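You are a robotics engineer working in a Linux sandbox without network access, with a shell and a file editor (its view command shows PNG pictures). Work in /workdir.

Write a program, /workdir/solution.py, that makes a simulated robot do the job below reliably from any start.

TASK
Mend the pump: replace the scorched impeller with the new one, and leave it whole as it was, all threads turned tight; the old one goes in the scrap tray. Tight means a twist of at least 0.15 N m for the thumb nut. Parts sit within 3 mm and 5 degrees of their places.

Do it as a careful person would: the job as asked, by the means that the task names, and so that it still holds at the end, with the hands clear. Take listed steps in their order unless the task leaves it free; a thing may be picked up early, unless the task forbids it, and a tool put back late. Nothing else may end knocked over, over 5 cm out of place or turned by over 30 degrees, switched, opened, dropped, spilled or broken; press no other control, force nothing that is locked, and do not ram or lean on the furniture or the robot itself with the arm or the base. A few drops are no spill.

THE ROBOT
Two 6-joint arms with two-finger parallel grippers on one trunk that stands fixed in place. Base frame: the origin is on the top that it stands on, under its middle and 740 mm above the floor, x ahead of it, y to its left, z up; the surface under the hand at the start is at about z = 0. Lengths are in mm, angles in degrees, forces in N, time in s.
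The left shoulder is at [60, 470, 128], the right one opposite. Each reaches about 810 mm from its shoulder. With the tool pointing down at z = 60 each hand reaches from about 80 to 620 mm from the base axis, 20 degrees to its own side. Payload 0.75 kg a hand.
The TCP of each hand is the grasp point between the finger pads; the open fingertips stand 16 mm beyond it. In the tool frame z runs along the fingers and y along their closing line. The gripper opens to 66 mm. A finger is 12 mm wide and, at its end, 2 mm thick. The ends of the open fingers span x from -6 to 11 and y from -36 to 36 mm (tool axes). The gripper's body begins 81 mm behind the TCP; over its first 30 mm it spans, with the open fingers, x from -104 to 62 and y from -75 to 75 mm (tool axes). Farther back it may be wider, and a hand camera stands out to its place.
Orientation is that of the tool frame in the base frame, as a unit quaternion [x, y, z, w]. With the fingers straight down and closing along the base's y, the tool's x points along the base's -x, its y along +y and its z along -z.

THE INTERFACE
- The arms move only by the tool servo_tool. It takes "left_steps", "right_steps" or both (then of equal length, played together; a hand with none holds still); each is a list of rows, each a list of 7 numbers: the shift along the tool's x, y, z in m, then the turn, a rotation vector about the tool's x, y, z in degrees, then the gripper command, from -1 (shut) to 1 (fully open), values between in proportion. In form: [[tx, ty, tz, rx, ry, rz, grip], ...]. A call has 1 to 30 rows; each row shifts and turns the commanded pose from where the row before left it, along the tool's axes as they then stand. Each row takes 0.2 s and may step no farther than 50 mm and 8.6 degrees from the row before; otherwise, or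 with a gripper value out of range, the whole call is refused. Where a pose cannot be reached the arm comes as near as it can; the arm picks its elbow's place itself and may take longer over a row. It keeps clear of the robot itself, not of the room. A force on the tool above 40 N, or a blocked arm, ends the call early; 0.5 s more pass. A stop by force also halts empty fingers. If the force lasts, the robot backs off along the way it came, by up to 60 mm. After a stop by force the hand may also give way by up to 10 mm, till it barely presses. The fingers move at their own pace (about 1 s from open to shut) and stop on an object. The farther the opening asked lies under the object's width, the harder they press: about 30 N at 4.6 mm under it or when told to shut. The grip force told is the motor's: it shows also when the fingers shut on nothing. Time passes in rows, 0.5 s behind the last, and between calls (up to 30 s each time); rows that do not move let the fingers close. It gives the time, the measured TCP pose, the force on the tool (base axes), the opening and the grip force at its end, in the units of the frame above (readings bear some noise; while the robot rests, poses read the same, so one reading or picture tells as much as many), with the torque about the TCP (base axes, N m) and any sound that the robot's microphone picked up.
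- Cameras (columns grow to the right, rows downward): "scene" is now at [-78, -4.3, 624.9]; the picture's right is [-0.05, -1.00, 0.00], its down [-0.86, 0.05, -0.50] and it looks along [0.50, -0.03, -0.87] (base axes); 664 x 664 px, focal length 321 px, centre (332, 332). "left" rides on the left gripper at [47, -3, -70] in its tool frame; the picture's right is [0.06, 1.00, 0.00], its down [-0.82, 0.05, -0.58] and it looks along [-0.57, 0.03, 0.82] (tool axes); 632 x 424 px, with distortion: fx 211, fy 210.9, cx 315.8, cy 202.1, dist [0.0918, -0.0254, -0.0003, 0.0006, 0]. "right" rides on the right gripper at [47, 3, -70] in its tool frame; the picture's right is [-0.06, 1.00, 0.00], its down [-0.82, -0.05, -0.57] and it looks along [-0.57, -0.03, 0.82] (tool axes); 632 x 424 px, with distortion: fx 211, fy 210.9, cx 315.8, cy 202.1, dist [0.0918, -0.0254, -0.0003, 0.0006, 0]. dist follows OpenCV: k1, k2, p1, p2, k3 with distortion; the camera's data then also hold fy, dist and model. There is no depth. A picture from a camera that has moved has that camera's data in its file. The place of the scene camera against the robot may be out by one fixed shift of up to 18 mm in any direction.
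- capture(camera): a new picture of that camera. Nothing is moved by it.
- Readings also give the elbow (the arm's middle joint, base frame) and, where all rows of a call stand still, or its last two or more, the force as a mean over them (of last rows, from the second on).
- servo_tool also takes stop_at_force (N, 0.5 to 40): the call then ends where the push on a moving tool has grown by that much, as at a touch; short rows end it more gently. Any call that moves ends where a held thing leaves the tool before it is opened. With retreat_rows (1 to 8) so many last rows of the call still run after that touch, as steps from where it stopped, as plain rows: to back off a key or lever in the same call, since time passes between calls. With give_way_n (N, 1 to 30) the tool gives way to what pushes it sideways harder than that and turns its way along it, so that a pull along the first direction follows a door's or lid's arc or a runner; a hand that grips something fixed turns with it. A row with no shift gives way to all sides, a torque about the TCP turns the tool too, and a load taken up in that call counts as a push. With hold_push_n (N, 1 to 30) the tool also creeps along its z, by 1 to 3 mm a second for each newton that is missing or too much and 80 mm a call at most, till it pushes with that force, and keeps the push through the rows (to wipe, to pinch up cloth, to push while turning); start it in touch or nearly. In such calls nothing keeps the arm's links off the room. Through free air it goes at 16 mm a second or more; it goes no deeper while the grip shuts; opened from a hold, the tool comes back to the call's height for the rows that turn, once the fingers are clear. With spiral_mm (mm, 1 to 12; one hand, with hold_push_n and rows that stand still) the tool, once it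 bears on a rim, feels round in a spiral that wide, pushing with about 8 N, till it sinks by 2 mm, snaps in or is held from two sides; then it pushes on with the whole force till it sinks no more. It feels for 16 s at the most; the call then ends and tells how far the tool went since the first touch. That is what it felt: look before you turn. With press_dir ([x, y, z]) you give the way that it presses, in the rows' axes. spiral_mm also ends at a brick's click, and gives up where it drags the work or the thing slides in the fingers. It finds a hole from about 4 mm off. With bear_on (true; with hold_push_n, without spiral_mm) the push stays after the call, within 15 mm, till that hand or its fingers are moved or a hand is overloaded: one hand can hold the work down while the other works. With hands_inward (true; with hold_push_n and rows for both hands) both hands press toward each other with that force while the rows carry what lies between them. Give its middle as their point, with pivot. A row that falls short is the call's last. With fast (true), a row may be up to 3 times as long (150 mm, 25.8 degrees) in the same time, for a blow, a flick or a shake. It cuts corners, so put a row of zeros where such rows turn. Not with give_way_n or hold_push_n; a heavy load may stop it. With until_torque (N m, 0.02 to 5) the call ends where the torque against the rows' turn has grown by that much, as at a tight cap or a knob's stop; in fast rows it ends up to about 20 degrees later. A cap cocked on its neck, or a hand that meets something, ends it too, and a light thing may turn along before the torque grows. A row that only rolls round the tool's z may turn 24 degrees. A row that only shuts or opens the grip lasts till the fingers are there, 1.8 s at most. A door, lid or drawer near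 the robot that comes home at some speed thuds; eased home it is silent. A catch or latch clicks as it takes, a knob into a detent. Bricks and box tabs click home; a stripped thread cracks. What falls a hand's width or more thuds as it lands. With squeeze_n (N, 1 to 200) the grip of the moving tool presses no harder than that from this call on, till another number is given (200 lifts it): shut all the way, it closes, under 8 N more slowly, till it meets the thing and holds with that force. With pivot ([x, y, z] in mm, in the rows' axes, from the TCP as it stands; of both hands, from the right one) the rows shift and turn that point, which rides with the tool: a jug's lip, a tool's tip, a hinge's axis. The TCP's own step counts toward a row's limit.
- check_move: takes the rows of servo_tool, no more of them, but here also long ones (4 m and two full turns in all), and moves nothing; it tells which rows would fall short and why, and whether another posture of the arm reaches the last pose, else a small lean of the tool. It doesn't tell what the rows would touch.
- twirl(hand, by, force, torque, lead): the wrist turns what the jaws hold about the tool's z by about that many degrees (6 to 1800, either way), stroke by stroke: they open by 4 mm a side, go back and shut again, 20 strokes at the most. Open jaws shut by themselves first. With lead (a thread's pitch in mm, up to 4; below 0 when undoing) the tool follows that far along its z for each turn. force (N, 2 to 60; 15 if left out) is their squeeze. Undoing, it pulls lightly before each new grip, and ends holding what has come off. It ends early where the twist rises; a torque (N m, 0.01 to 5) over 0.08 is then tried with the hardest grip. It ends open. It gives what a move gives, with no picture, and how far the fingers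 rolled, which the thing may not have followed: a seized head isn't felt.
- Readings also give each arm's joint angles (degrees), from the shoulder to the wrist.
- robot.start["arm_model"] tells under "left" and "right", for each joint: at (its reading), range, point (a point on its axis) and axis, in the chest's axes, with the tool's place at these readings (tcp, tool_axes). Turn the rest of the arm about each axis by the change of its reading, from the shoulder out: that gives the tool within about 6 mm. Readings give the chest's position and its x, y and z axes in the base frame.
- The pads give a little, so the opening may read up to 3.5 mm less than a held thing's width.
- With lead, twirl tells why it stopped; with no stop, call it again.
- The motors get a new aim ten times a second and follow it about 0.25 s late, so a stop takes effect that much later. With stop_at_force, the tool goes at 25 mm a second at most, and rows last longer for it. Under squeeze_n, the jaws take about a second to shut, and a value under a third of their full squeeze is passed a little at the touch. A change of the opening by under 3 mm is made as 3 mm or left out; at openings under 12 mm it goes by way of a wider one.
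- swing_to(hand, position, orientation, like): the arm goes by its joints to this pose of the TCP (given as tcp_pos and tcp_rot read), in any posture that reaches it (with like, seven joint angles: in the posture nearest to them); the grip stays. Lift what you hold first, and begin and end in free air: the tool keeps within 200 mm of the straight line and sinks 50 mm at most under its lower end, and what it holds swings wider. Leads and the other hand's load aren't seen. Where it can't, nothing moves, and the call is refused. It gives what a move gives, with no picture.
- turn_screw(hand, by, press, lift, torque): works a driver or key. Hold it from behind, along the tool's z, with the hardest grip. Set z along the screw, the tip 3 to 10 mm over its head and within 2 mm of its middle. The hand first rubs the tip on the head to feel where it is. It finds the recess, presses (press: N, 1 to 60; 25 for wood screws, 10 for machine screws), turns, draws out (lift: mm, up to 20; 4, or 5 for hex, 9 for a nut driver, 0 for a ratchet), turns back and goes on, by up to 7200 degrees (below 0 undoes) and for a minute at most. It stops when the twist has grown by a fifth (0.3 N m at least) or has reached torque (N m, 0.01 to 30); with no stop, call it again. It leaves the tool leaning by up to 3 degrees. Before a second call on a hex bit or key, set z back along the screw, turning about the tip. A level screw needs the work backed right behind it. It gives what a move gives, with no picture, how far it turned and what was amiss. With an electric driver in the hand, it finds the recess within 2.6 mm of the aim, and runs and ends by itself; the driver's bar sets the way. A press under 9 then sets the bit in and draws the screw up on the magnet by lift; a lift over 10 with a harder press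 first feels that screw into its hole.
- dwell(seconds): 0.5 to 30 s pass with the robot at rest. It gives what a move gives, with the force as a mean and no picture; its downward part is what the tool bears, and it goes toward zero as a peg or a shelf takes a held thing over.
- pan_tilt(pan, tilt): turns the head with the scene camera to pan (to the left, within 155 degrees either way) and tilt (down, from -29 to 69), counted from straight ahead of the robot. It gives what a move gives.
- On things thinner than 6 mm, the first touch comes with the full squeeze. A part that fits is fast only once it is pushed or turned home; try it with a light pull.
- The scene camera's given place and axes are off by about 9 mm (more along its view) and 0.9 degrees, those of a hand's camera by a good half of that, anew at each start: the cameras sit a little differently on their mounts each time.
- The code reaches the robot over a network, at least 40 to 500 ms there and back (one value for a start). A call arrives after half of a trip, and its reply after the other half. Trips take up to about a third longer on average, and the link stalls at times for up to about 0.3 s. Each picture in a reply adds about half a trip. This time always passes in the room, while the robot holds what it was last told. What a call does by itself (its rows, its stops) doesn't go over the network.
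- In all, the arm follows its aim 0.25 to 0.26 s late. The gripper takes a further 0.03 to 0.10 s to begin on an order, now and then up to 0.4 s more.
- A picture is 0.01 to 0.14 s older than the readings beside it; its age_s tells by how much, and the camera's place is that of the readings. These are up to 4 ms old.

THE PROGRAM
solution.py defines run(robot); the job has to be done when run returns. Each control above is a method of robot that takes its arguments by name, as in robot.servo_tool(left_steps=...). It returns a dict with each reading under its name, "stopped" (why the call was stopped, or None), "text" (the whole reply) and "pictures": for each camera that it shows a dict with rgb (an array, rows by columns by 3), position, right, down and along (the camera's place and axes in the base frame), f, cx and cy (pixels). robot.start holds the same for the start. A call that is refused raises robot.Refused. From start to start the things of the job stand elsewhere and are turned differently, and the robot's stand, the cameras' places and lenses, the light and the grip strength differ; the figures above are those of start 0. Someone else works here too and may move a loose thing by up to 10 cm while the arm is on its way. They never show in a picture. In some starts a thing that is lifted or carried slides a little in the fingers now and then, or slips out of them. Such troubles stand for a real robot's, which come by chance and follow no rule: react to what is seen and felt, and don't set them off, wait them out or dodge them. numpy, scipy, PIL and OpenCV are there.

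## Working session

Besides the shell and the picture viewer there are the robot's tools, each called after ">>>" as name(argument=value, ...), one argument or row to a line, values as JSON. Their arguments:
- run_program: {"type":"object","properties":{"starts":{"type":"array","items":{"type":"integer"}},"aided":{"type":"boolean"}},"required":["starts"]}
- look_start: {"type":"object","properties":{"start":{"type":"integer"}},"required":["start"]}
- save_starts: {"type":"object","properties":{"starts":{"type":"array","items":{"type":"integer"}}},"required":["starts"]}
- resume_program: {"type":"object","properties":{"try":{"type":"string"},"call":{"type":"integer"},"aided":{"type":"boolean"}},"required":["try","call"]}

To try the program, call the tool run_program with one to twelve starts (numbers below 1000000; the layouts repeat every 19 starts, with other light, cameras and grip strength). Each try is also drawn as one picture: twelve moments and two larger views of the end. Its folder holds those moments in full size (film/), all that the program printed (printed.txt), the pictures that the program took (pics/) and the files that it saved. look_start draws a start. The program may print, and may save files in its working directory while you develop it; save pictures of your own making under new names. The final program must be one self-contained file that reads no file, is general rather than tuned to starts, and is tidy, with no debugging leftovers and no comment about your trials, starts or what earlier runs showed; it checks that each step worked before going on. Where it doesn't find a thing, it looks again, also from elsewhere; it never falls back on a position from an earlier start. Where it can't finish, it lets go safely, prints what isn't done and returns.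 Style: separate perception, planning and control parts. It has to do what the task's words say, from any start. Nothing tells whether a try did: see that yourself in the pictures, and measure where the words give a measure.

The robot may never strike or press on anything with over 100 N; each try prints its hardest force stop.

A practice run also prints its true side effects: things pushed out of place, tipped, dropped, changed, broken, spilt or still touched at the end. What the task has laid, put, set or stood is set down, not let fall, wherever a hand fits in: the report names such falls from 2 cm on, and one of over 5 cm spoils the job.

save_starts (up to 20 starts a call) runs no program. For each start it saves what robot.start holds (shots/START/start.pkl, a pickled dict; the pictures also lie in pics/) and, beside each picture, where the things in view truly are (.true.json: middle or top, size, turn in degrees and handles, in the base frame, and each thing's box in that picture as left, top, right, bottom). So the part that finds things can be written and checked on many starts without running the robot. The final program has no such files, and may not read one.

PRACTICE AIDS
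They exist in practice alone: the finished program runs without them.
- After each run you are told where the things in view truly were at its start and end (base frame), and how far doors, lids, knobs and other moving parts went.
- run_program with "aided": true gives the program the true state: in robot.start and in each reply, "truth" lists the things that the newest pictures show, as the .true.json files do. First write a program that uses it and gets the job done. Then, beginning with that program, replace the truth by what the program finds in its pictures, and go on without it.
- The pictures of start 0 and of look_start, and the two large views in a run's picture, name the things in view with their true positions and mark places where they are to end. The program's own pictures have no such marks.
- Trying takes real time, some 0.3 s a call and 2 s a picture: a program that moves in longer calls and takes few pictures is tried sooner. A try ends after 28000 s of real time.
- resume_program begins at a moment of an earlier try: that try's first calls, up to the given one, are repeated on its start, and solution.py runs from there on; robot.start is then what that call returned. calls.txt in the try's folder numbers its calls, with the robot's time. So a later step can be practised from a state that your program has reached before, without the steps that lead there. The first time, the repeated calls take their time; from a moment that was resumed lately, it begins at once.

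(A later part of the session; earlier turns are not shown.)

View /workdir/v/a.png

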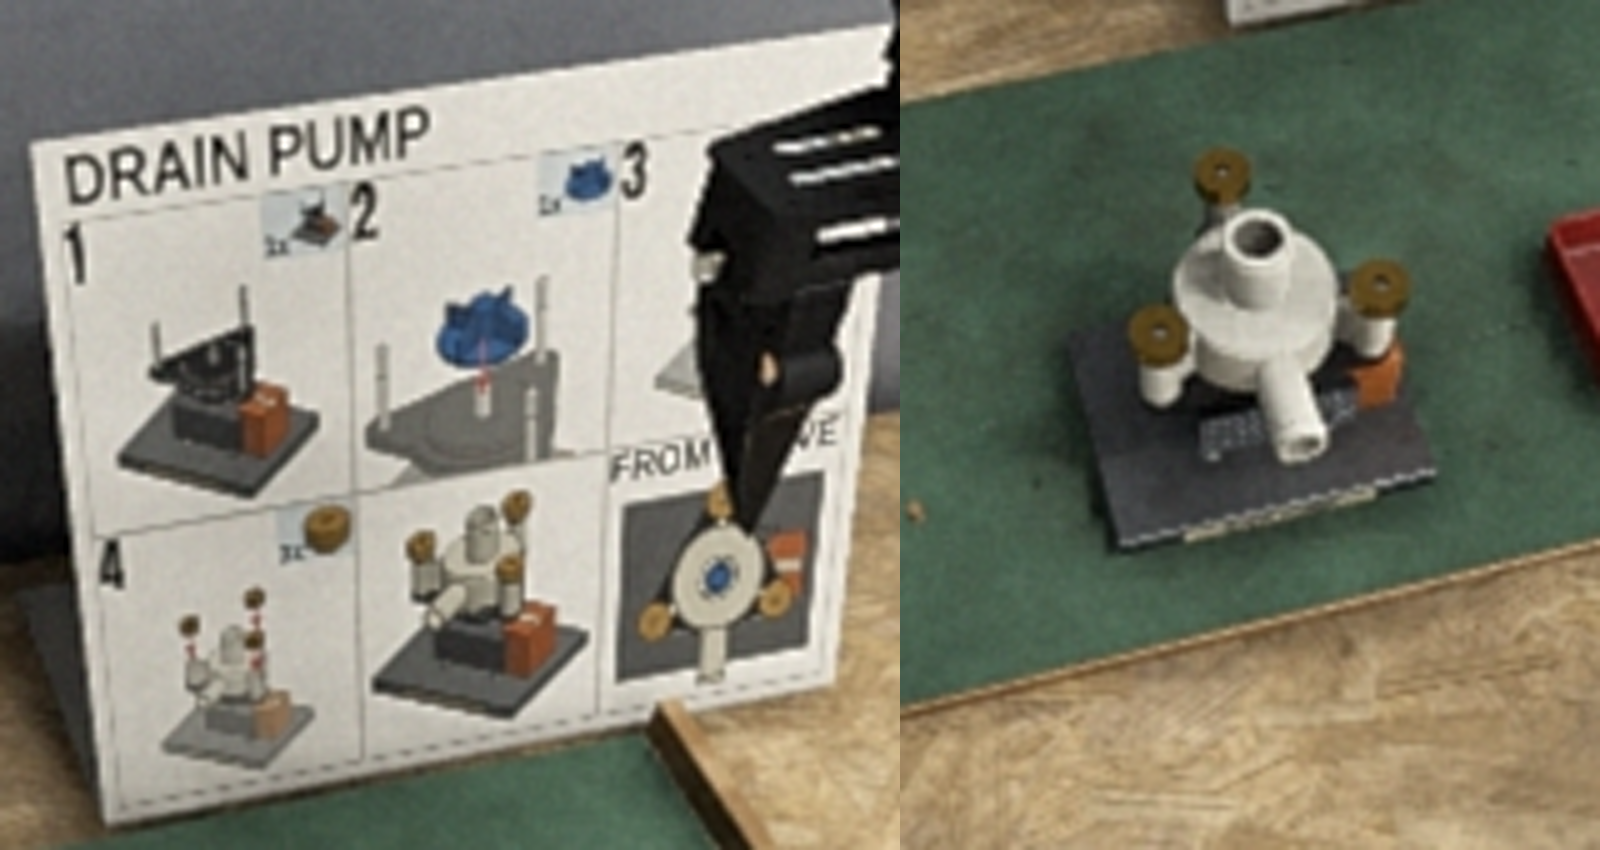

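```bash
cd /workdir; cat > solution.py <<'EOF'
import numpy as np, pickle, os, time
from scipy.spatial.transform import Rotation as Rot
LOG=[]
def pose(r,h): return np.array(r[h+'_tcp_pos'],float), Rot.from_quat(r[h+'_tcp_rot']).as_matrix()
DOWN=np.diag([-1.,1,-1])
def Rz(a): return Rot.from_euler('z',a,degrees=True).as_matrix()
def rows(p0,R0,p1,R1,g,step=30,ang=8):
    rv=Rot.from_matrix(R0.T@R1).as_rotvec(degrees=True)
    n=max(1,int(np.ceil(np.linalg.norm(p1-p0)/step)),int(np.ceil(np.linalg.norm(rv)/ang)))
    out=[];R=R0
    for i in range(n):
        out.append([*(R.T@(p1-p0)/n/1000),*(rv/n),g])
        R=R@Rot.from_rotvec(rv/n,degrees=True).as_matrix()
    return [[float(v) for v in r] for r in out]
def run(robot):
    print(os.getcwd(),os.listdir('.'),[a for a in dir(robot) if a[0]!='_'])
    r=robot.start
    print(r.keys())
    def go(h,p,R,g=1):
        nonlocal r
        p0,R0=pose(r,h)
        t=time.time()
        r=robot.servo_tool(**{h+'_steps':rows(p0,R0,np.array(p,float),R,g)})
        p1,R1=pose(r,h)
        print('go',h,p,'err',p1-p,Rot.from_matrix(R1@R.T).as_rotvec(degrees=True).round(2),list(r['pictures']),time.time()-t)
        LOG.append(dict(r))
    go('right',[300,-300,250],DOWN)
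    print(r['text'])
    go('left',[280,20,230],DOWN)
    go('left',[280,20,230],DOWN)
    go('left',[280,20,230],DOWN)
    for i in range(2):
        r=robot.servo_tool(left_steps=[[0,0,0,0,0,0,1]]); print(pose(r,'left')[0])
    r=robot.capture(camera='left'); print(r.keys(), r['text']); LOG.append(dict(r))
    go('left',[300,20,190],DOWN)
    go('left',[330,20,170],DOWN)
    go('left',[259,64,160],DOWN)
    go('left',[259,64,160],DOWN,0)
    go('left',[259,64,160],DOWN,-1)
    go('left',[230,237,160],DOWN,1)
    go('left',[230,237,70],DOWN,1)
    go('left',[230,237,45],DOWN,1)
    print(r['text'])
    pickle.dump(LOG,open('log.pkl','wb'))
EOF
```

```text
(no output)
```

>>> run_program(
  starts=[0],
  aided=true,
)

```text
start 0: the program crashed; ended at 7 s after 7 calls; force stops 0; side effects: none; picture: runs/002_start0/film.png
truly, at the start (base frame, mm): pump housing middle [273.0, 20.0, 113.0], turned -90.0 degrees; new impeller middle [230.0, 237.0, 20.0], turned 24.0 degrees; thumb nut middle [327.0, 20.0, 118.0], turned -90.0 degrees; thumb nut middle [259.0, 64.0, 118.0], turned -90.0 degrees; thumb nut middle [259.0, -23.0, 118.0], turned -90.0 degrees; scorched impeller middle [279.0, 20.0, 98.0], turned -90.0 degrees; pump scrap top [281.0, -195.0, 15.0], turned -90.0 degrees; pump motor middle [280.0, 20.0, 67.0], turned -90.0 degrees; scrap tray middle [281.0, -195.0, 25.0], turned -90.0 degrees; pump job board middle [341.0, 20.0, 17.0], turned -90.0 degrees; pump leaflet middle [611.0, -250.0, 133.0], turned -90.0 degrees
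truly, at the end (base frame, mm): pump housing middle [273.0, 20.0, 113.0], turned -90.0 degrees; new impeller middle [230.0, 237.0, 20.0], turned 24.0 degrees; thumb nut middle [327.0, 20.0, 118.0], turned -90.0 degrees; thumb nut middle [259.0, 64.0, 118.0], turned -90.0 degrees; thumb nut middle [259.0, -23.0, 118.0], turned -90.0 degrees; scorched impeller middle [279.0, 20.0, 98.0], turned -90.0 degrees; pump scrap top [281.0, -195.0, 15.0], turned -90.0 degrees; pump motor middle [280.0, 20.0, 67.0], turned -90.0 degrees; pump job board middle [341.0, 20.0, 17.0], turned -90.0 degrees; scrap tray middle [281.0, -195.0, 25.0], turned -90.0 degrees; pump leaflet middle [611.0, -250.0, 133.0], turned -90.0 degrees
/workdir/runs/002_start0 ['.link', 'solution.py', 'printed.txt', 'pics'] ['Refused', 'start']
dict_keys(['stopped', 'text', 't', 'left_tcp_pos', 'left_tcp_rot', 'left_wrist_force', 'left_torque', 'left_finger_gap', 'left_grip_force', 'left_joint angles', 'left_elbow', 'right_tcp_pos', 'right_tcp_rot', 'right_wrist_force', 'right_torque', 'right_finger_gap', 'right_grip_force', 'right_joint angles', 'right_elbow', 'chest position', 'chest axes', 'head pan, tilt', 'truth', 'pictures', 'arm_model'])
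go right [300, -300, 250] err [ 3.   3.  -2.3] [0.   0.46 0.11] [] 0.9264147281646729
t: 2.2
left_tcp_pos: [299.1, 190.6, 255.6]
left_tcp_rot: [-0.001, 1.0, 0.004, -0.004]
left_wrist_force: [0.0, -0.7, 0.8]
left_torque: [0.05, -0.01, 0.03]
left_finger_gap: 65.9
left_grip_force: 0.1
left_joint angles: [49.4, 2.3, 0.0, 82.0, 0.2, 96.4, 49.4]
left_elbow: [106.9, 416.0, 424.9]
right_tcp_pos: [303.0, -297.0, 247.7]
right_tcp_rot: [-0.001, 1.0, 0.0, -0.004]
right_wrist_force: [1.8, 1.8, 1.1]
right_torque: [-0.06, 0.04, -0.03]
right_finger_gap: 65.9
right_grip_force: 0.0
right_joint angles: [35.2, -11.2, 0.0, 98.6, 0.3, 93.1, 35.1]
right_elbow: [60.0, -470.1, 434.0]
right joints allow a turn about the tool's z of: [140.0, -210.0]
chest position: [-0.1, -0.1, 127.9]
chest axes: [[1.0, 0.0, 0.0], [0.0, 1.0, 0.0], [0.0, 0.0, 1.0]]
head pan, tilt: [-3.0, 60.0]
go left [280, 20, 230] err [2.6 2.  2.2] [ 0.   -0.46 -0.11] [] 0.7261753082275391
go left [280, 20, 230] err [-0.7 -1.2  0. ] [ 0.11  0.   -0.11] [] 0.34654688835144043
go left [280, 20, 230] err [-0.6 -1.7 -2.3] [ 0.11  0.11 -0.11] [] 0.34891223907470703
[279.4  18.3 227.2]
[279.4  18.2 227.1]
dict_keys(['stopped', 'text', 'taken', 'truth', 'pictures']) taken
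Traceback (most recent call last):
  File "solution.py", line 35, in run
    go('left',[300,20,190],DOWN)
    ~~^^^^^^^^^^^^^^^^^^^^^^^^^^
  File "solution.py", line 21, in go
    p0,R0=pose(r,h)
          ~~~~^^^^^
  File "solution.py", line 4, in pose
    def pose(r,h): return np.array(r[h+'_tcp_pos'],float), Rot.from_quat(r[h+'_tcp_rot']).as_matrix()
                                   ~^^^^^^^^^^^^^^
KeyError: 'left_tcp_pos'
```

```bash
cd /workdir; python3 - <<'EOF'
s=open('solution.py').read()
i=s.index('def run(')
s=s[:i]+'''def run(robot):
    r=robot.start
    def go(h,p,R,g=1):
        nonlocal r
        p0,R0=pose(r,h)
        r=robot.servo_tool(**{h+'_steps':rows(p0,R0,np.array(p,float),R,g)})
        p1,R1=pose(r,h)
        print('go',h,p,'err',(p1-p).round(1),Rot.from_matrix(R1@R.T).as_rotvec(degrees=True).round(2),r['t'],r['left_wrist_force'])
    def rel(d,n=1,g=1,**k):
        nonlocal r
        p0,R0=pose(r,'left')
        r=robot.servo_tool(left_steps=[[*map(float,R0.T@np.array(d)/1000/n),0,0,0,g]]*n,**k)
        p1,R1=pose(r,'left')
        print('rel',d,n,'moved',(p1-p0).round(1),p1,r['t'],r['left_wrist_force'],r['stopped'])
    def cap(c='left'):
        t=time.time()
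        q=robot.capture(camera=c); LOG.append((dict(r),dict(q))); print('cap',time.time()-t)
    go('right',[300,-300,250],DOWN)
    go('left',[280,20,230],DOWN)
    for i in range(3): rel([0,0,0])
    for ax in range(3):
        for s in (1,1,1,1,-1,-1,-1,-1,.3,.3,.3,-.3,-.3,-.3,5,-5):
            d=[0,0,0]; d[ax]=s; rel(d)
    cap()
    go('left',[300,20,190],DOWN);cap()
    go('left',[330,20,170],DOWN);cap()
    go('left',[259,64,160],DOWN);cap()
    go('left',[259,64,160],DOWN,0);cap()
    print(r['text'])
    go('left',[259,64,160],DOWN,-1);cap()
    print(r['text'])
    go('left',[230,237,160],DOWN,1);cap()
    go('left',[230,237,70],DOWN,1);cap()
    go('left',[230,237,45],DOWN,1);cap()
    print(r['text'])
    pickle.dump(LOG,open('log.pkl','wb'))
'''
open('solution.py','w').write(s)
EOF
```

```text
(no output)
```

>>> run_program(
  starts=[0],
  aided=true,
)

```text
start 0: the program ran to its end; ended at 56 s after 70 calls; force stops 0; side effects: none; picture: runs/003_start0/film.png
truly, at the start (base frame, mm): pump housing middle [273.0, 20.0, 113.0], turned -90.0 degrees; new impeller middle [230.0, 237.0, 20.0], turned 24.0 degrees; thumb nut middle [327.0, 20.0, 118.0], turned -90.0 degrees; thumb nut middle [259.0, 64.0, 118.0], turned -90.0 degrees; thumb nut middle [259.0, -23.0, 118.0], turned -90.0 degrees; scorched impeller middle [279.0, 20.0, 98.0], turned -90.0 degrees; pump scrap top [281.0, -195.0, 15.0], turned -90.0 degrees; pump motor middle [280.0, 20.0, 67.0], turned -90.0 degrees; scrap tray middle [281.0, -195.0, 25.0], turned -90.0 degrees; pump job board middle [341.0, 20.0, 17.0], turned -90.0 degrees; pump leaflet middle [611.0, -250.0, 133.0], turned -90.0 degrees
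truly, at the end (base frame, mm): pump housing middle [261.0, 39.0, 113.0], turned -80.0 degrees; new impeller middle [230.0, 237.0, 20.0], turned 24.0 degrees; thumb nut middle [314.0, 48.0, 118.0], turned -80.0 degrees; thumb nut middle [239.0, 79.0, 118.0], turned -80.0 degrees; thumb nut middle [254.0, -6.0, 118.0], turned -80.0 degrees; pump scrap top [281.0, -195.0, 15.0], turned -90.0 degrees; pump motor middle [267.0, 40.0, 67.0], turned -80.0 degrees; pump job board middle [341.0, 20.0, 17.0], turned -90.0 degrees; scrap tray middle [281.0, -195.0, 25.0], turned -90.0 degrees; pump leaflet middle [611.0, -250.0, 133.0], turned -90.0 degrees
lbow: [127.0, 330.9, 391.9]
right_tcp_pos: [300.7, -300.0, 249.4]
right_tcp_rot: [0.001, 1.0, 0.003, -0.001]
right_wrist_force: [0.7, -0.3, -0.2]
right_torque: [-0.02, 0.03, -0.01]
right_finger_gap: 65.9
right_grip_force: 0.1
right_joint angles: [35.0, -12.2, 0.0, 99.2, 0.4, 92.9, 35.0]
right_elbow: [56.0, -473.1, 434.1]
left joints allow a turn about the tool's z of: [230.0, -110.0]
chest position: [-0.1, -0.1, 127.9]
chest axes: [[1.0, 0.0, 0.0], [0.0, 1.0, 0.0], [0.0, 0.0, 1.0]]
head pan, tilt: [-3.0, 60.0]
go left [259, 64, 160] err [-4.7  3.6 -4.1] [ 1.26  0.69 -0.46] 51.8 [-0.3, -0.2, -0.7]
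cap 0.434767484664917
t: 51.8
left_tcp_pos: [254.3, 67.6, 155.9]
left_tcp_rot: [0.004, 1.0, 0.011, -0.006]
left_wrist_force: [-0.3, -0.2, -0.7]
left_torque: [0.05, 0.02, 0.01]
left_finger_gap: 0.0
left_grip_force: 23.8
left_joint angles: [64.2, 19.1, 0.0, 78.0, 0.1, 84.5, 63.7]
left_elbow: [127.0, 330.9, 391.9]
right_tcp_pos: [300.7, -300.0, 249.5]
right_tcp_rot: [0.001, 1.0, 0.003, -0.001]
right_wrist_force: [1.0, 0.4, 0.3]
right_torque: [0.02, 0.0, 0.0]
right_finger_gap: 65.9
right_grip_force: 0.1
right_joint angles: [35.0, -12.2, 0.0, 99.2, 0.4, 92.9, 35.0]
right_elbow: [56.0, -473.1, 434.1]
left joints allow a turn about the tool's z of: [230.0, -110.0]
chest position: [-0.1, -0.1, 127.9]
chest axes: [[1.0, 0.0, 0.0], [0.0, 1.0, 0.0], [0.0, 0.0, 1.0]]
head pan, tilt: [-3.0, 60.0]
go left [230, 237, 160] err [-2.3 -4.6 -0.6] [-0.69  0.11  0.46] 53.8 [1.2, -2.0, 0.5]
cap 0.43879151344299316
go left [230, 237, 70] err [ 1.1 -0.1  9.1] [-1.26 -0.69 -0.11] 55.1 [0.7, -2.0, 1.0]
cap 0.4566469192504883
go left [230, 237, 45] err [ 2.2  0.4 -0.3] [-0.11 -0.11 -0.23] 56.2 [0.0, -0.3, 1.4]
cap 0.5661873817443848
t: 56.2
left_tcp_pos: [232.2, 237.4, 44.7]
left_tcp_rot: [0.002, 1.0, -0.001, 0.001]
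left_wrist_force: [0.0, -0.3, 1.4]
left_torque: [0.07, 0.03, 0.04]
left_finger_gap: 65.9
left_grip_force: 0.0
left_joint angles: [53.5, -1.3, 0.0, 129.4, 0.0, 51.8, 53.3]
left_elbow: [91.1, 428.0, 428.8]
right_tcp_pos: [300.7, -300.0, 249.6]
right_tcp_rot: [0.0, 1.0, 0.003, -0.001]
right_wrist_force: [0.9, 0.9, -0.4]
right_torque: [0.0, 0.01, -0.01]
right_finger_gap: 65.9
right_grip_force: 0.2
right_joint angles: [35.0, -12.2, 0.0, 99.2, 0.4, 92.9, 35.0]
right_elbow: [56.0, -473.1, 434.1]
left joints allow a turn about the tool's z of: [220.0, -120.0]
chest position: [-0.1, -0.1, 127.9]
chest axes: [[1.0, 0.0, 0.0], [0.0, 1.0, 0.0], [0.0, 0.0, 1.0]]
head pan, tilt: [-3.0, 60.0]
```

```bash
cd /workdir/runs/003_start0; ls . pics film; grep -E '^(go|rel)' printed.txt; head -5 calls.txt
```

```text
.:
calls.txt
film
film.png
log.pkl
pics
printed.txt
solution.py

film:
00_0s.png
01_6s.png
02_11s.png
03_16s.png
04_22s.png
05_28s.png
06_33s.png
07_39s.png
08_44s.png
09_50s.png
10_56s.png
11_56s.png

pics:
000_left.json
000_left.png
000_right.json
000_right.png
000_scene.json
000_scene.png
062_left.json
062_left.png
064_left.json
064_left.png
066_left.json
066_left.png
068_left.json
068_left.png
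071_left.json
071_left.png
073_left.json
073_left.png
075_left.json
075_left.png
077_left.json
077_left.png
080_left.json
080_left.png
go right [300, -300, 250] err [ 3.   3.  -2.3] [0.   0.46 0.11] 2.2 [0.0, -0.7, 0.8]
go left [280, 20, 230] err [2.6 2.  2.2] [ 0.   -0.46 -0.11] 4.0 [-2.3, 4.9, -2.5]
rel [0, 0, 0] 1 moved [-0.2 -1.1  0. ] [282.4  20.9 232.2] 4.8 [-2.6, 5.8, -2.5] None
rel [0, 0, 0] 1 moved [ 0.  -0.1  0.1] [282.4  20.8 232.3] 5.6 [-2.9, 5.2, -2.1] None
rel [0, 0, 0] 1 moved [-0.1 -0.1  0.1] [282.3  20.7 232.4] 6.4 [-3.3, 5.7, -2.8] None
rel [1, 0, 0] 1 moved [ 0.5 -0.4  0. ] [282.8  20.3 232.4] 7.2 [-3.0, 5.4, -3.3] None
rel [1, 0, 0] 1 moved [ 0.1 -0.1  0.1] [282.9  20.2 232.5] 8.0 [-2.3, 5.7, -3.6] None
rel [1, 0, 0] 1 moved [0.  0.  0.1] [282.9  20.2 232.6] 8.8 [-1.1, 2.4, -0.8] None
rel [1, 0, 0] 1 moved [ 0.1  0.  -0.1] [283.   20.2 232.5] 9.6 [-1.7, 2.4, -0.5] None
rel [-1, 0, 0] 1 moved [ 0.1 -0.1 -0.1] [283.1  20.1 232.4] 10.4 [0.1, -0.5, 1.0] None
rel [-1, 0, 0] 1 moved [-0.3  0.  -0.7] [282.8  20.1 231.7] 11.2 [0.6, -2.5, 2.1] None
rel [-1, 0, 0] 1 moved [-0.1  0.3 -1.1] [282.7  20.4 230.6] 12.0 [1.4, -1.6, 1.9] None
rel [-1, 0, 0] 1 moved [-0.6 -0.2 -2.6] [282.1  20.2 228. ] 12.8 [2.0, -3.2, 2.8] None
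rel [0.3, 0, 0] 1 moved [-0.1  0.  -0.2] [282.   20.2 227.8] 13.8 [1.0, -2.4, 2.4] None
rel [0.3, 0, 0] 1 moved [-0.2  0.  -0.2] [281.8  20.2 227.6] 14.8 [0.5, -3.3, 1.2] None
rel [0.3, 0, 0] 1 moved [0. 0. 0.] [281.8  20.2 227.6] 15.7 [-0.8, 1.2, -1.5] None
rel [-0.3, 0, 0] 1 moved [ 0.  -0.1  0.1] [281.8  20.1 227.7] 16.4 [-0.7, 0.6, -0.9] None
rel [-0.3, 0, 0] 1 moved [0. 0. 0.] [281.8  20.1 227.7] 17.2 [0.5, -1.3, 0.7] None
rel [-0.3, 0, 0] 1 moved [-0.1  0.  -0.1] [281.7  20.1 227.6] 18.0 [0.5, -0.6, 0.8] None
rel [5, 0, 0] 1 moved [1.5 0.1 4.1] [283.2  20.2 231.7] 18.8 [-2.3, 6.1, -3.0] None
rel [-5, 0, 0] 1 moved [-1.6 -0.4 -3. ] [281.6  19.8 228.7] 19.6 [1.8, -3.8, 2.1] None
rel [0, 1, 0] 1 moved [ 0.1  0.4 -1.2] [281.7  20.2 227.5] 20.4 [1.1, -3.1, 1.4] None
rel [0, 1, 0] 1 moved [-0.5  0.2 -3.5] [281.2  20.4 224. ] 21.2 [2.3, -3.9, 1.5] None
rel [0, 1, 0] 1 moved [-0.2  0.6 -5. ] [281.  21. 219.] 22.0 [3.9, -6.1, 2.4] None
rel [0, 1, 0] 1 moved [-0.1  0.1 -0.5] [280.9  21.1 218.5] 22.8 [3.0, -5.3, 2.0] None
rel [0, -1, 0] 1 moved [ 0.1  0.  -1. ] [281.   21.1 217.5] 23.6 [2.6, -4.2, 1.9] None
rel [0, -1, 0] 1 moved [ 0.2 -0.4  2.2] [281.2  20.7 219.7] 24.4 [-0.8, 2.7, -2.2] None
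rel [0, -1, 0] 1 moved [ 0.4 -0.4  1.5] [281.6  20.3 221.2] 25.2 [-0.9, 2.6, -2.6] None
rel [0, -1, 0] 1 moved [ 0.  -0.2  1.3] [281.6  20.1 222.5] 26.0 [-1.6, 3.5, -2.1] None
rel [0, 0.3, 0] 1 moved [-0.1 -0.1  1.6] [281.5  20.  224.1] 26.8 [-0.8, 2.7, -1.3] None
rel [0, 0.3, 0] 1 moved [ 0.  -0.1  0.2] [281.5  19.9 224.3] 27.6 [-1.0, 2.1, -2.3] None
rel [0, 0.3, 0] 1 moved [ 0.  -0.2  1.7] [281.5  19.7 226. ] 28.4 [-1.9, 4.3, -3.0] None
rel [0, -0.3, 0] 1 moved [-0.1  0.   0.2] [281.4  19.7 226.2] 29.2 [-2.0, 4.3, -2.7] None
rel [0, -0.3, 0] 1 moved [ 0.  -0.1  0.2] [281.4  19.6 226.4] 30.0 [-1.9, 3.9, -2.6] None
rel [0, -0.3, 0] 1 moved [0.  0.  0.1] [281.4  19.6 226.5] 30.8 [-1.8, 3.5, -1.7] None
rel [0, 5, 0] 1 moved [-0.5  1.6 -9.3] [280.9  21.2 217.2] 31.6 [3.0, -5.8, 2.4] None
rel [0, -5, 0] 1 moved [ 0.6 -1.2  5.9] [281.5  20.  223.1] 32.4 [-2.1, 3.8, -2.7] None
rel [0, 0, 1] 1 moved [ 0.  -0.1  4. ] [281.5  19.9 227.1] 33.2 [-2.1, 3.7, -2.2] None
rel [0, 0, 1] 1 moved [-0.3  0.4  1.9] [281.2  20.3 229. ] 34.0 [-2.7, 3.5, -2.8] None
rel [0, 0, 1] 1 moved [-0.2  0.2  1.2] [281.   20.5 230.2] 34.8 [-2.3, 4.4, -2.1] None
rel [0, 0, 1] 1 moved [0.2 0.1 3.1] [281.2  20.6 233.3] 35.6 [-2.6, 3.7, -2.8] None
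rel [0, 0, -1] 1 moved [ 0.1 -0.1  0.1] [281.3  20.5 233.4] 36.4 [-1.4, 2.0, -1.0] None
rel [0, 0, -1] 1 moved [ 0.1 -0.3 -0.5] [281.4  20.2 232.9] 37.2 [0.7, -1.4, 1.5] None
rel [0, 0, -1] 1 moved [ 0.  -0.3 -0.4] [281.4  19.9 232.5] 38.0 [0.8, -1.8, 2.5] None
rel [0, 0, -1] 1 moved [-0.1 -0.1 -4.8] [281.3  19.8 227.7] 38.8 [2.1, -2.9, 3.6] None
rel [0, 0, 0.3] 1 moved [ 0.   0.  -0.1] [281.3  19.8 227.6] 39.6 [-0.4, 1.1, -1.2] None
rel [0, 0, 0.3] 1 moved [0. 0. 0.] [281.3  19.8 227.6] 40.4 [0.7, -2.2, 2.1] None
rel [0, 0, 0.3] 1 moved [ 0.   0.  -0.1] [281.3  19.8 227.5] 41.2 [2.0, -2.5, 2.0] None
rel [0, 0, -0.3] 1 moved [ 0.   0.  -0.1] [281.3  19.8 227.4] 42.0 [-0.7, 0.8, -0.1] None
rel [0, 0, -0.3] 1 moved [-0.1  0.   0. ] [281.2  19.8 227.4] 42.8 [0.4, 0.7, -0.5] None
rel [0, 0, -0.3] 1 moved [ 0.  -0.1  0.1] [281.2  19.7 227.5] 43.6 [0.3, 0.4, -0.2] None
rel [0, 0, 5] 1 moved [-0.2  1.   8.6] [281.   20.7 236.1] 44.4 [-2.7, 5.1, -3.3] None
rel [0, 0, -5] 1 moved [ 0.3 -0.9 -9.4] [281.3  19.8 226.7] 45.3 [2.1, -3.2, 1.9] None
go left [300, 20, 190] err [-3.8 -2.4  1.6] [ 0.23 -0.23  0.  ] 46.5 [1.6, -2.9, 1.7]
go left [330, 20, 170] err [-0.5  4.   1.4] [-0.11 -0.11  0.11] 47.6 [-2.9, 4.2, -1.3]
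go left [259, 64, 160] err [14.  -8.   2.3] [-2.06 -1.26  1.95] 48.9 [11.3, -15.8, 8.6]
go left [259, 64, 160] err [-6.9  3.7 -4.9] [ 1.49  0.92 -1.72] 50.4 [1.5, -2.3, 1.0]
go left [259, 64, 160] err [-4.7  3.6 -4.1] [ 1.26  0.69 -0.46] 51.8 [-0.3, -0.2, -0.7]
go left [230, 237, 160] err [-2.3 -4.6 -0.6] [-0.69  0.11  0.46] 53.8 [1.2, -2.0, 0.5]
go left [230, 237, 70] err [ 1.1 -0.1  9.1] [-1.26 -0.69 -0.11] 55.1 [0.7, -2.0, 1.0]
go left [230, 237, 45] err [ 2.2  0.4 -0.3] [-0.11 -0.11 -0.23] 56.2 [0.0, -0.3, 1.4]
1 2.2 s servo_tool
2 4.0 s servo_tool
3 4.8 s servo_tool
4 5.6 s servo_tool
5 6.4 s servo_tool
```

```bash
cd /workdir; cat > mont.py <<'EOF'
import sys,cv2,numpy as np,glob
def mont(files,out,cols=3,scale=1.0,crop=None):
    ims=[]
    for f in files:
        im=cv2.imread(f) if isinstance(f,str) else f
        if crop: im=im[crop[1]:crop[3],crop[0]:crop[2]]
        im=cv2.resize(im,None,fx=scale,fy=scale,interpolation=cv2.INTER_CUBIC if scale>1 else cv2.INTER_AREA)
        if isinstance(f,str): cv2.putText(im,f.split('/')[-1][:-4],(5,18),0,.6,(0,255,255),2)
        ims.append(im)
    h=max(i.shape[0] for i in ims);w=max(i.shape[1] for i in ims)
    ims=[cv2.copyMakeBorder(i,0,h-i.shape[0],0,w-i.shape[1],0) for i in ims]
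    while len(ims)%cols: ims.append(np.zeros_like(ims[0]))
    cv2.imwrite(out,np.vstack([np.hstack(ims[i:i+cols]) for i in range(0,len(ims),cols)]))
if __name__=='__main__':
    import argparse
    a=argparse.ArgumentParser();a.add_argument('f',nargs='+');a.add_argument('-c',type=int,default=3);a.add_argument('-s',type=float,default=1);a.add_argument('-r',type=int,nargs=4);a.add_argument('-o',default='/workdir/v/a.png')
    a=a.parse_args();mont(a.f,a.o,a.c,a.s,a.r)
EOF
python3 mont.py $(ls runs/003_start0/pics/*left.png | tail -9)
```

```text
(no output)
```

View /workdir/v/a.png

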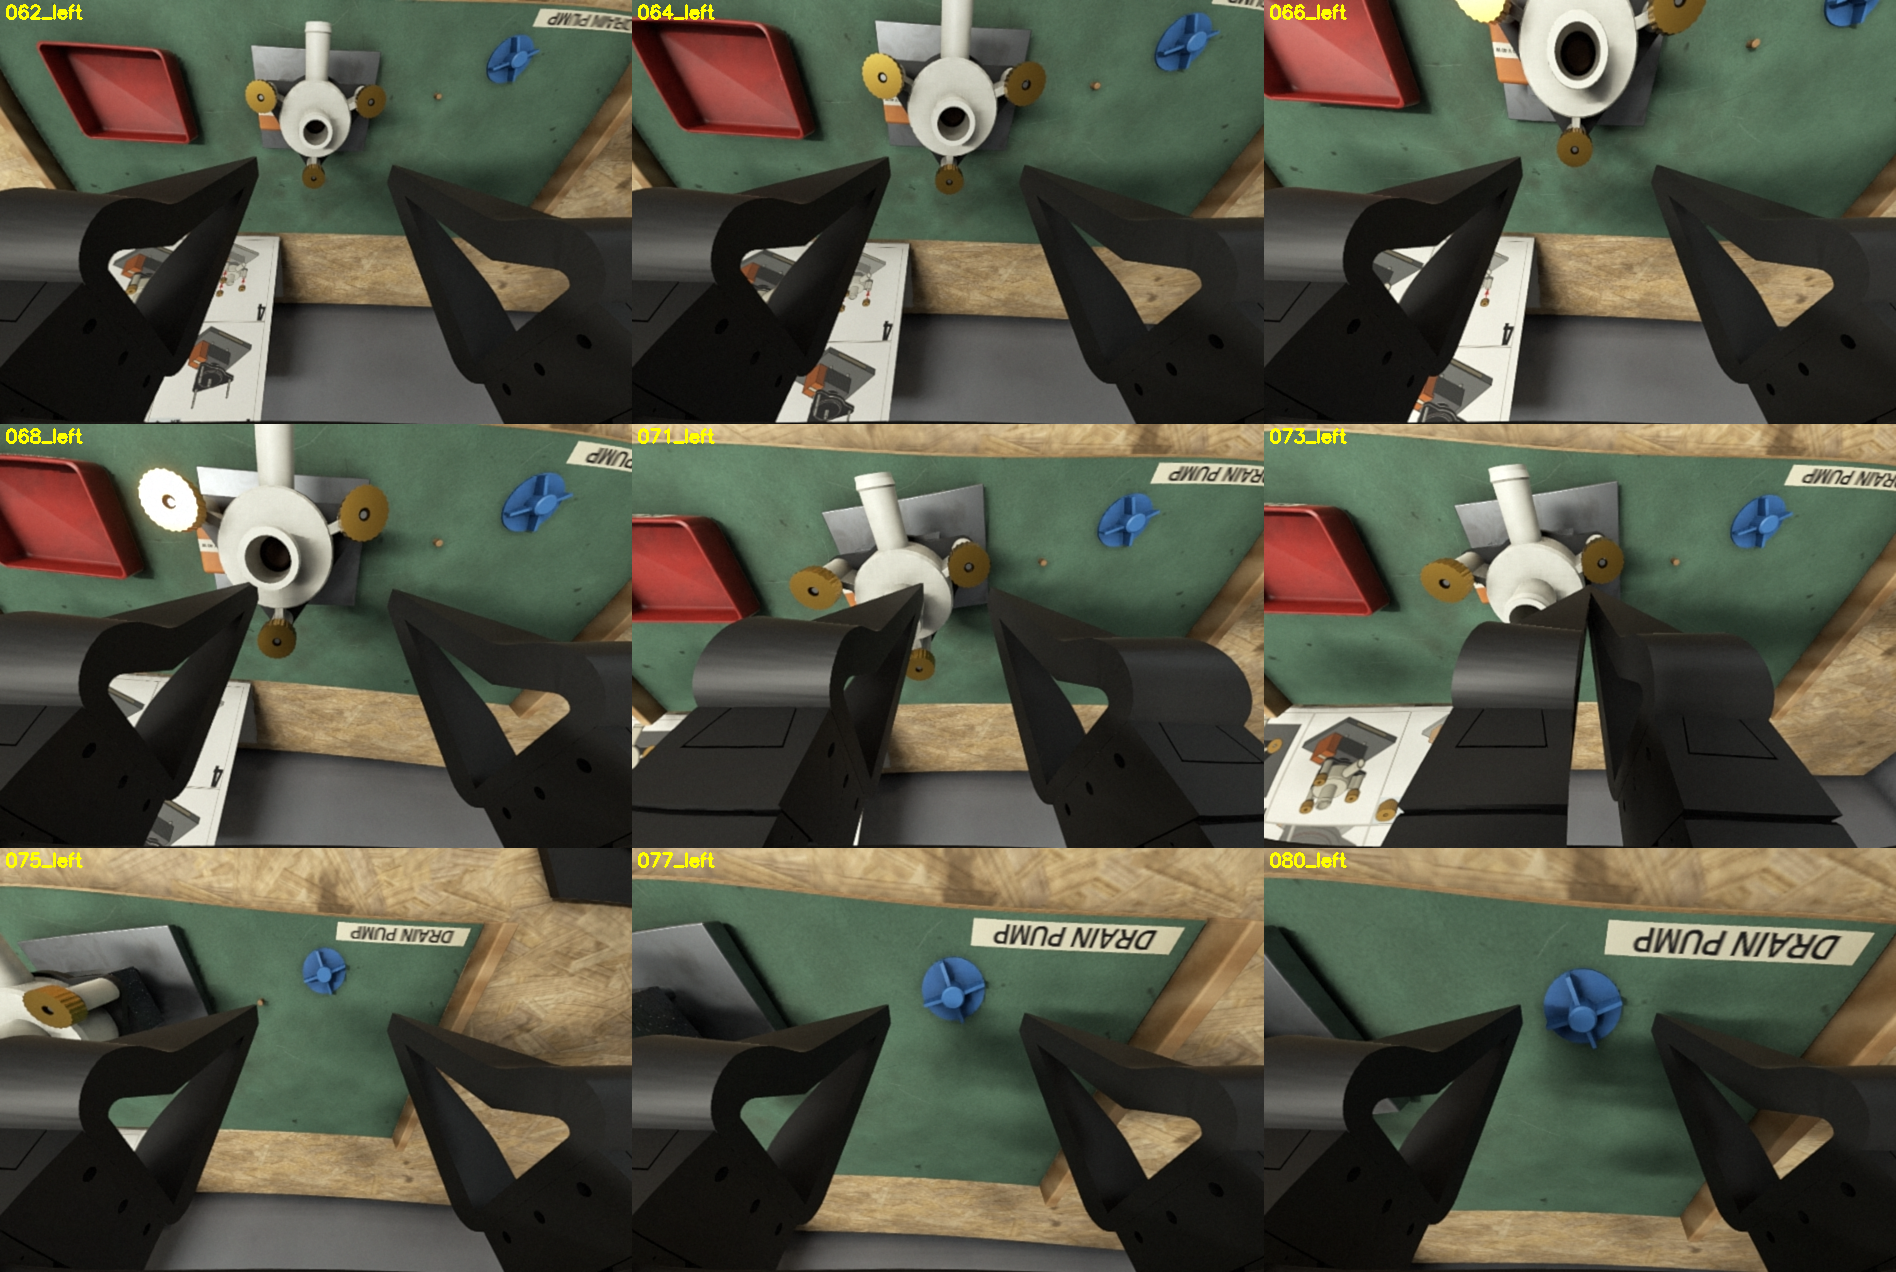

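```bash
cd /workdir; cat > kin.py <<'EOF'
import numpy as np
from scipy.spatial.transform import Rotation as Rot
def rot(v): return Rot.from_rotvec(v).as_matrix()
def rotvec(R): return Rot.from_matrix(R).as_rotvec()
def make(R,p):
    T=np.eye(4);T[:3,:3]=R;T[:3,3]=p;return T
def inv(T): return make(T[:3,:3].T,-T[:3,:3].T@T[:3,3])
def pose(r,h): return make(Rot.from_quat(r[h+'_tcp_rot']).as_matrix(),r[h+'_tcp_pos'])
DOWN=np.diag([-1.,1,-1])
def Rz(a): return rot([0,0,np.radians(a)])
J6=[0,1,3,4,5,6]
class Kin:
    def __init__(s,start,h):
        m=start['arm_model'][h]
        c=np.array(start['chest position'])
        s.at=np.radians(np.array(m['at'])[J6]); s.rng=np.radians(np.array(m['range'])[J6])
        s.pt=np.array(m['point'])[J6]+c; a=np.array(m['axis'])[J6]; s.ax=a/np.linalg.norm(a,axis=1)[:,None]
        s.T0=make(Rot.from_matrix(np.array(m['tool_axes']).T).as_matrix(),np.array(m['tcp'])+c)
    def fk(s,q,jac=False):
        T=np.eye(4);A=[];P=[]
        for a,p,d in zip(s.ax,s.pt,q-s.at):
            A.append(T[:3,:3]@a);P.append(T[:3,:3]@p+T[:3,3])
            R=rot(a*d);T=T@make(R,p-R@p)
        T=T@s.T0
        if not jac: return T
        A=np.array(A);P=np.array(P)
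        return T,np.vstack([np.cross(A,T[:3,3]-P).T,A.T])
    def ik(s,T,q):
        q=q.copy()
        for i in range(40):
            F,J=s.fk(q,True)
            e=np.r_[T[:3,3]-F[:3,3],rotvec(T[:3,:3]@F[:3,:3].T)]
            W=np.array([1,1,1,200,200,200.])
            Jw=J*W[:,None]
            d=np.linalg.solve(Jw.T@Jw+np.eye(6)*1,Jw.T@(e*W))
            q+=d*min(1,.3/max(1e-9,abs(d).max()))
            if abs(d).max()<1e-7:break
        return q
def joints(r,h): return np.radians(np.array(r[h+'_joint angles'])[J6])
EOF
python3 -c "
from kin import *
import pickle
np.set_printoptions(precision=2,suppress=True)
st=pickle.load(open('shots/0/start.pkl','rb'))
L=pickle.load(open('runs/003_start0/log.pkl','rb'))
for h in ('left','right'):
  k=Kin(st,h)
  for r,q in L:
    T=k.fk(joints(r,h));M=pose(r,h)
    print(T[:3,3]-M[:3,3],np.degrees(rotvec(T[:3,:3]@M[:3,:3].T)),np.degrees(k.ik(M,joints(r,h))-joints(r,h)))
print(L[0][1]['text']); print(L[0][1]['truth']);print({a:b for a,b in L[0][1]['pictures']['left'].items() if a!='rgb'})
"
```

```text
[-0.14  0.05  0.05] [0.08 0.   0.12] [-0.02 -0.05  0.1   0.03 -0.12 -0.14]
[ 0.02 -0.12 -0.17] [-0.05  0.05  0.07] [ 0.02 -0.01 -0.01 -0.07  0.04 -0.06]
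[ 0.43  0.08 -0.16] [0.03 0.02 0.03] [ 0.04 -0.08  0.11  0.   -0.06  0.02]
[-0.33 -0.32 -0.14] [-0.   -0.02 -0.03] [-0.06 -0.02  0.01  0.02  0.03 -0.03]
[ 0.14 -0.   -0.44] [ 0.08 -0.07 -0.03] [-0.03 -0.05 -0.01  0.1   0.02 -0.01]
[-0.32  0.09 -0.75] [0.13 0.06 0.01] [-0.03 -0.08 -0.03  0.   -0.04 -0.04]
[0.17 0.01 0.03] [-0.   -0.06 -0.09] [-0.    0.01  0.    0.05  0.03  0.08]
[-0.1  -0.05 -0.25] [ 0.03 -0.05 -0.04] [-0.07 -0.02 -0.03  0.07  0.06 -0.06]
[-0.29  0.06 -0.36] [0.03 0.01 0.07] [-0.05 -0.03 -0.05  0.01  0.05 -0.12]
[-0.2   0.21 -0.15] [-0.01 -0.04  0.09] [-0.08  0.03 -0.05  0.04  0.05  0.01]
[-0.2   0.21 -0.25] [-0.01 -0.04  0.09] [-0.08  0.03 -0.07  0.04  0.07  0.01]
[-0.2   0.21 -0.25] [-0.01 -0.04  0.09] [-0.08  0.03 -0.07  0.04  0.07  0.01]
[-0.28  0.09  0.26] [ 0.04 -0.12  0.09] [-0.07  0.11 -0.06  0.04  0.07  0.03]
[-0.18  0.09  0.26] [ 0.04 -0.01  0.09] [-0.01  0.04  0.02 -0.03 -0.02  0.08]
[-0.18  0.09  0.16] [ 0.04 -0.01  0.09] [-0.01  0.04 -0.   -0.03  0.    0.08]
[-0.18  0.09  0.06] [ 0.04 -0.01 -0.02] [-0.01  0.04 -0.03 -0.03  0.02 -0.04]
[-0.18  0.09  0.06] [ 0.04 -0.01 -0.02] [-0.01  0.04 -0.03 -0.03  0.02 -0.04]
[-0.18  0.09  0.06] [ 0.04 -0.01 -0.02] [-0.01  0.04 -0.03 -0.03  0.02 -0.04]
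taken
[{'name': 'pump housing', 'centre': [273.0, 20.0, 113.0], 'size': [101.0, 123.0, 56.0], 'yaw': -90.0, 'tilt': 0, 'foot_top_z': [85.0, 141.0]}, {'name': 'new impeller', 'centre': [230.0, 237.0, 20.0], 'size': [44.0, 44.0, 17.0], 'yaw': 24.0, 'tilt': 0, 'foot_top_z': [11.0, 28.0]}, {'name': 'thumb nut', 'centre': [327.0, 20.0, 118.0], 'size': [23.0, 22.0, 14.0], 'yaw': -90.0, 'tilt': 0, 'foot_top_z': [111.0, 125.0]}, {'name': 'thumb nut', 'centre': [259.0, 64.0, 118.0], 'size': [23.0, 22.0, 14.0], 'yaw': -90.0, 'tilt': 0, 'foot_top_z': [111.0, 125.0]}, {'name': 'thumb nut', 'centre': [259.0, -23.0, 118.0], 'size': [23.0, 22.0, 14.0], 'yaw': -90.0, 'tilt': 0, 'foot_top_z': [111.0, 125.0]}, {'name': 'scorched impeller', 'centre': [279.0, 20.0, 98.0], 'size': [44.0, 44.0, 17.0], 'yaw': -90.0, 'tilt': 0, 'foot_top_z': [89.0, 106.0]}, {'name': 'pump scrap', 'top': [281.0, -195.0, 15.0], 'size': [114.0, 89.0], 'yaw': -90.0}, {'name': 'pump motor', 'centre': [280.0, 20.0, 67.0], 'size': [140.0, 112.0, 112.0], 'yaw': -90.0, 'tilt': 0, 'foot_top_z': [11.0, 123.0]}, {'name': 'pump job board', 'centre': [341.0, 20.0, 17.0], 'size': [740.0, 320.0, 33.0], 'yaw': -90.0, 'tilt': 0, 'foot_top_z': [0.0, 33.0]}, {'name': 'scrap tray', 'centre': [281.0, -195.0, 25.0], 'size': [120.0, 95.0, 28.0], 'yaw': -90.0, 'tilt': 0, 'foot_top_z': [11.0, 39.0]}, {'name': 'pump leaflet', 'centre': [611.0, -250.0, 133.0], 'size': [420.0, 193.0, 265.0], 'yaw': -90.0, 'tilt': 0, 'foot_top_z': [0.0, 265.0]}]
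{'position': array([232.8,  16.7, 296.8]), 'right': array([-0.06,  1.  ,  0.01]), 'down': array([0.82, 0.04, 0.58]), 'along': array([ 0.57,  0.04, -0.82]), 'f': 211.0, 'cx': 315.8, 'cy': 202.1, 'fy': 210.9, 'dist': array([ 0.09, -0.03, -0.  ,  0.  ,  0.  ]), 'model': 'radial', 'age_s': 0.105}
```

```bash
cd /workdir; cat > exp1.py <<'EOF'
import pickle
def torows(T0,Ts,g):
    out=[]
    for T in Ts:
        D=inv(T0)@T
        out.append([*map(float,D[:3,3]/1000),*map(float,np.degrees(rotvec(D[:3,:3]))),g]);T0=T
    return out
def line(T0,T1,step=25,ang=6):
    rv=rotvec(T0[:3,:3].T@T1[:3,:3]);d=T1[:3,3]-T0[:3,3]
    n=max(1,int(np.ceil(np.linalg.norm(d)/step)),int(np.ceil(np.degrees(np.linalg.norm(rv))/ang)))
    return [make(T0[:3,:3]@rot(rv*i/n),T0[:3,3]+d*i/n) for i in range(1,n+1)]
def run(robot):
    np.set_printoptions(precision=2,suppress=True,linewidth=150)
    LOG=[]
    r=robot.start
    K={h:Kin(r,h) for h in('left','right')}
    C={h:pose(r,h) for h in K}
    def send(h,Ts,tag,g=1):
        nonlocal r
        r=robot.servo_tool(**{h+'_steps':torows(C[h],Ts,g)});C[h]=Ts[-1]
        q=K[h].ik(pose(r,h),joints(r,h));c=K[h].ik(C[h],q)
        J=K[h].fk(q,True)[1].copy();J[:3]/=1000
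        tau=J.T@np.r_[r[h+'_wrist_force'],r[h+'_torque']]
        LOG.append((tag,h,r['t'],c,q,tau,C[h],pose(r,h)))
        return c,q
    send('right',line(C['right'],make(DOWN,[300,-300,250])),'go')
    h='left'
    c0,q=send(h,line(C[h],make(DOWN,[280,60,220])),'go')
    for j in range(6):
        st=np.radians([.2,.2,.25,.4,.4,.4][j])
        for k in [*range(1,9),*range(7,-9,-1),*range(-7,1)]:
            c=c0.copy();c[j]+=k*st
            send(h,[K[h].fk(c)],j)
    pickle.dump(LOG,open('log.pkl','wb'))
EOF
cat kin.py exp1.py > solution.py; python3 -c "import matplotlib; print(matplotlib.__version__)"; python3 -c "import cv2,scipy,numpy;print(cv2.__version__,scipy.__version__,numpy.__version__)"; python3 -c "import numba"; python3 -c "import torch"; which gcc
```

```text
4.12.0 1.16.1 2.3.5Traceback (most recent call last):
  File "<string>", line 1, in <module>
    import matplotlib; print(matplotlib.__version__)
    ^^^^^^^^^^^^^^^^^
ModuleNotFoundError: No module named 'matplotlib'
Traceback (most recent call last):
  File "<string>", line 1, in <module>
    import numba
ModuleNotFoundError: No module named 'numba'
Traceback (most recent call last):
  File "<string>", line 1, in <module>
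    import torch
ModuleNotFoundError: No module named 'torch'
which: no gcc in (/usr/local/sbin:/usr/local/bin:/usr/sbin:/usr/bin:/sbin:/bin)
```

>>> run_program(
  starts=[0],
  aided=true,
)

```text
start 0: the program ran to its end; ended at 160 s after 194 calls; force stops 0; side effects: none; picture: runs/004_start0/film.png
truly, at the start (base frame, mm): pump housing middle [273.0, 20.0, 113.0], turned -90.0 degrees; new impeller middle [230.0, 237.0, 20.0], turned 24.0 degrees; thumb nut middle [327.0, 20.0, 118.0], turned -90.0 degrees; thumb nut middle [259.0, 64.0, 118.0], turned -90.0 degrees; thumb nut middle [259.0, -23.0, 118.0], turned -90.0 degrees; scorched impeller middle [279.0, 20.0, 98.0], turned -90.0 degrees; pump scrap top [281.0, -195.0, 15.0], turned -90.0 degrees; pump motor middle [280.0, 20.0, 67.0], turned -90.0 degrees; scrap tray middle [281.0, -195.0, 25.0], turned -90.0 degrees; pump job board middle [341.0, 20.0, 17.0], turned -90.0 degrees; pump leaflet middle [611.0, -250.0, 133.0], turned -90.0 degrees
truly, at the end (base frame, mm): pump housing middle [273.0, 20.0, 113.0], turned -90.0 degrees; new impeller middle [230.0, 237.0, 20.0], turned 24.0 degrees; thumb nut middle [327.0, 20.0, 118.0], turned -90.0 degrees; thumb nut middle [259.0, 64.0, 118.0], turned -90.0 degrees; thumb nut middle [259.0, -23.0, 118.0], turned -90.0 degrees; pump scrap top [281.0, -195.0, 15.0], turned -90.0 degrees; pump motor middle [280.0, 20.0, 67.0], turned -90.0 degrees; pump job board middle [341.0, 20.0, 17.0], turned -90.0 degrees; scrap tray middle [281.0, -195.0, 25.0], turned -90.0 degrees; pump leaflet middle [611.0, -250.0, 133.0], turned -90.0 degrees
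```

```bash
cd /workdir; cat > plot.py <<'EOF'
import cv2,numpy as np
COL=[(200,0,0),(0,0,220),(0,140,0),(0,160,200),(160,0,160),(120,120,0),(0,0,0)]
def panel(series,title='',w=600,h=260):
    im=np.full((h,w,3),255,np.uint8)
    series=[(np.arange(len(s)),np.array(s)) if not isinstance(s,tuple) else (np.array(s[0]),np.array(s[1])) for s in series]
    X=np.concatenate([s[0] for s in series]);Y=np.concatenate([s[1] for s in series])
    x0,x1,y0,y1=X.min(),X.max()+1e-9,Y.min(),Y.max()+1e-9
    f=lambda x,y:(int(50+(x-x0)/(x1-x0)*(w-60)),int(h-20-(y-y0)/(y1-y0)*(h-40)))
    for y in np.linspace(y0,y1,5):
        cv2.line(im,f(x0,y),f(x1,y),(220,220,220));cv2.putText(im,f'{y:.2f}',(0,f(x0,y)[1]+4),0,.4,(0,0,0))
    for x in np.linspace(x0,x1,5): cv2.putText(im,f'{x:.1f}',(f(x,y0)[0]-20,h-5),0,.4,(0,0,0))
    for (x,y),c in zip(series,COL*5):
        p=[f(a,b) for a,b in zip(x,y)]
        for a,b in zip(p,p[1:]): cv2.line(im,a,b,c,1,cv2.LINE_AA)
        for a in p: cv2.circle(im,a,2,c,-1)
    cv2.putText(im,title,(60,14),0,.5,(0,0,0));return im
def grid(ps,cols=2,out='/workdir/v/a.png'):
    while len(ps)%cols: ps.append(np.zeros_like(ps[0]))
    cv2.imwrite(out,np.vstack([np.hstack(ps[i:i+cols]) for i in range(0,len(ps),cols)]))
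EOF
python3 -c "
import pickle,numpy as np
from plot import *
L=pickle.load(open('runs/004_start0/log.pkl','rb'))[1:]
c=np.degrees([l[3] for l in L]);q=np.degrees([l[4] for l in L]);tau=np.array([l[5] for l in L])
ps=[]
for j in range(6):
    ps.append(panel([c[:,j],q[:,j]],f'joint {j} cmd,q',w=800,h=200))
    ps.append(panel([(c[:,j]-q[:,j],tau[:,j])],'tau vs c-q',w=400,h=200))
    print(np.polyfit(c[:,j]-q[:,j],tau[:,j],1))
grid(ps)
"
```

```text
[-0.23653286 -0.04785848]
[-0.0526624   0.02990329]
[-0.32191423  0.1976933 ]
[-0.12679451  0.04210121]
[-0.76422684  0.02193608]
[-0.01259458 -0.00115338]
```

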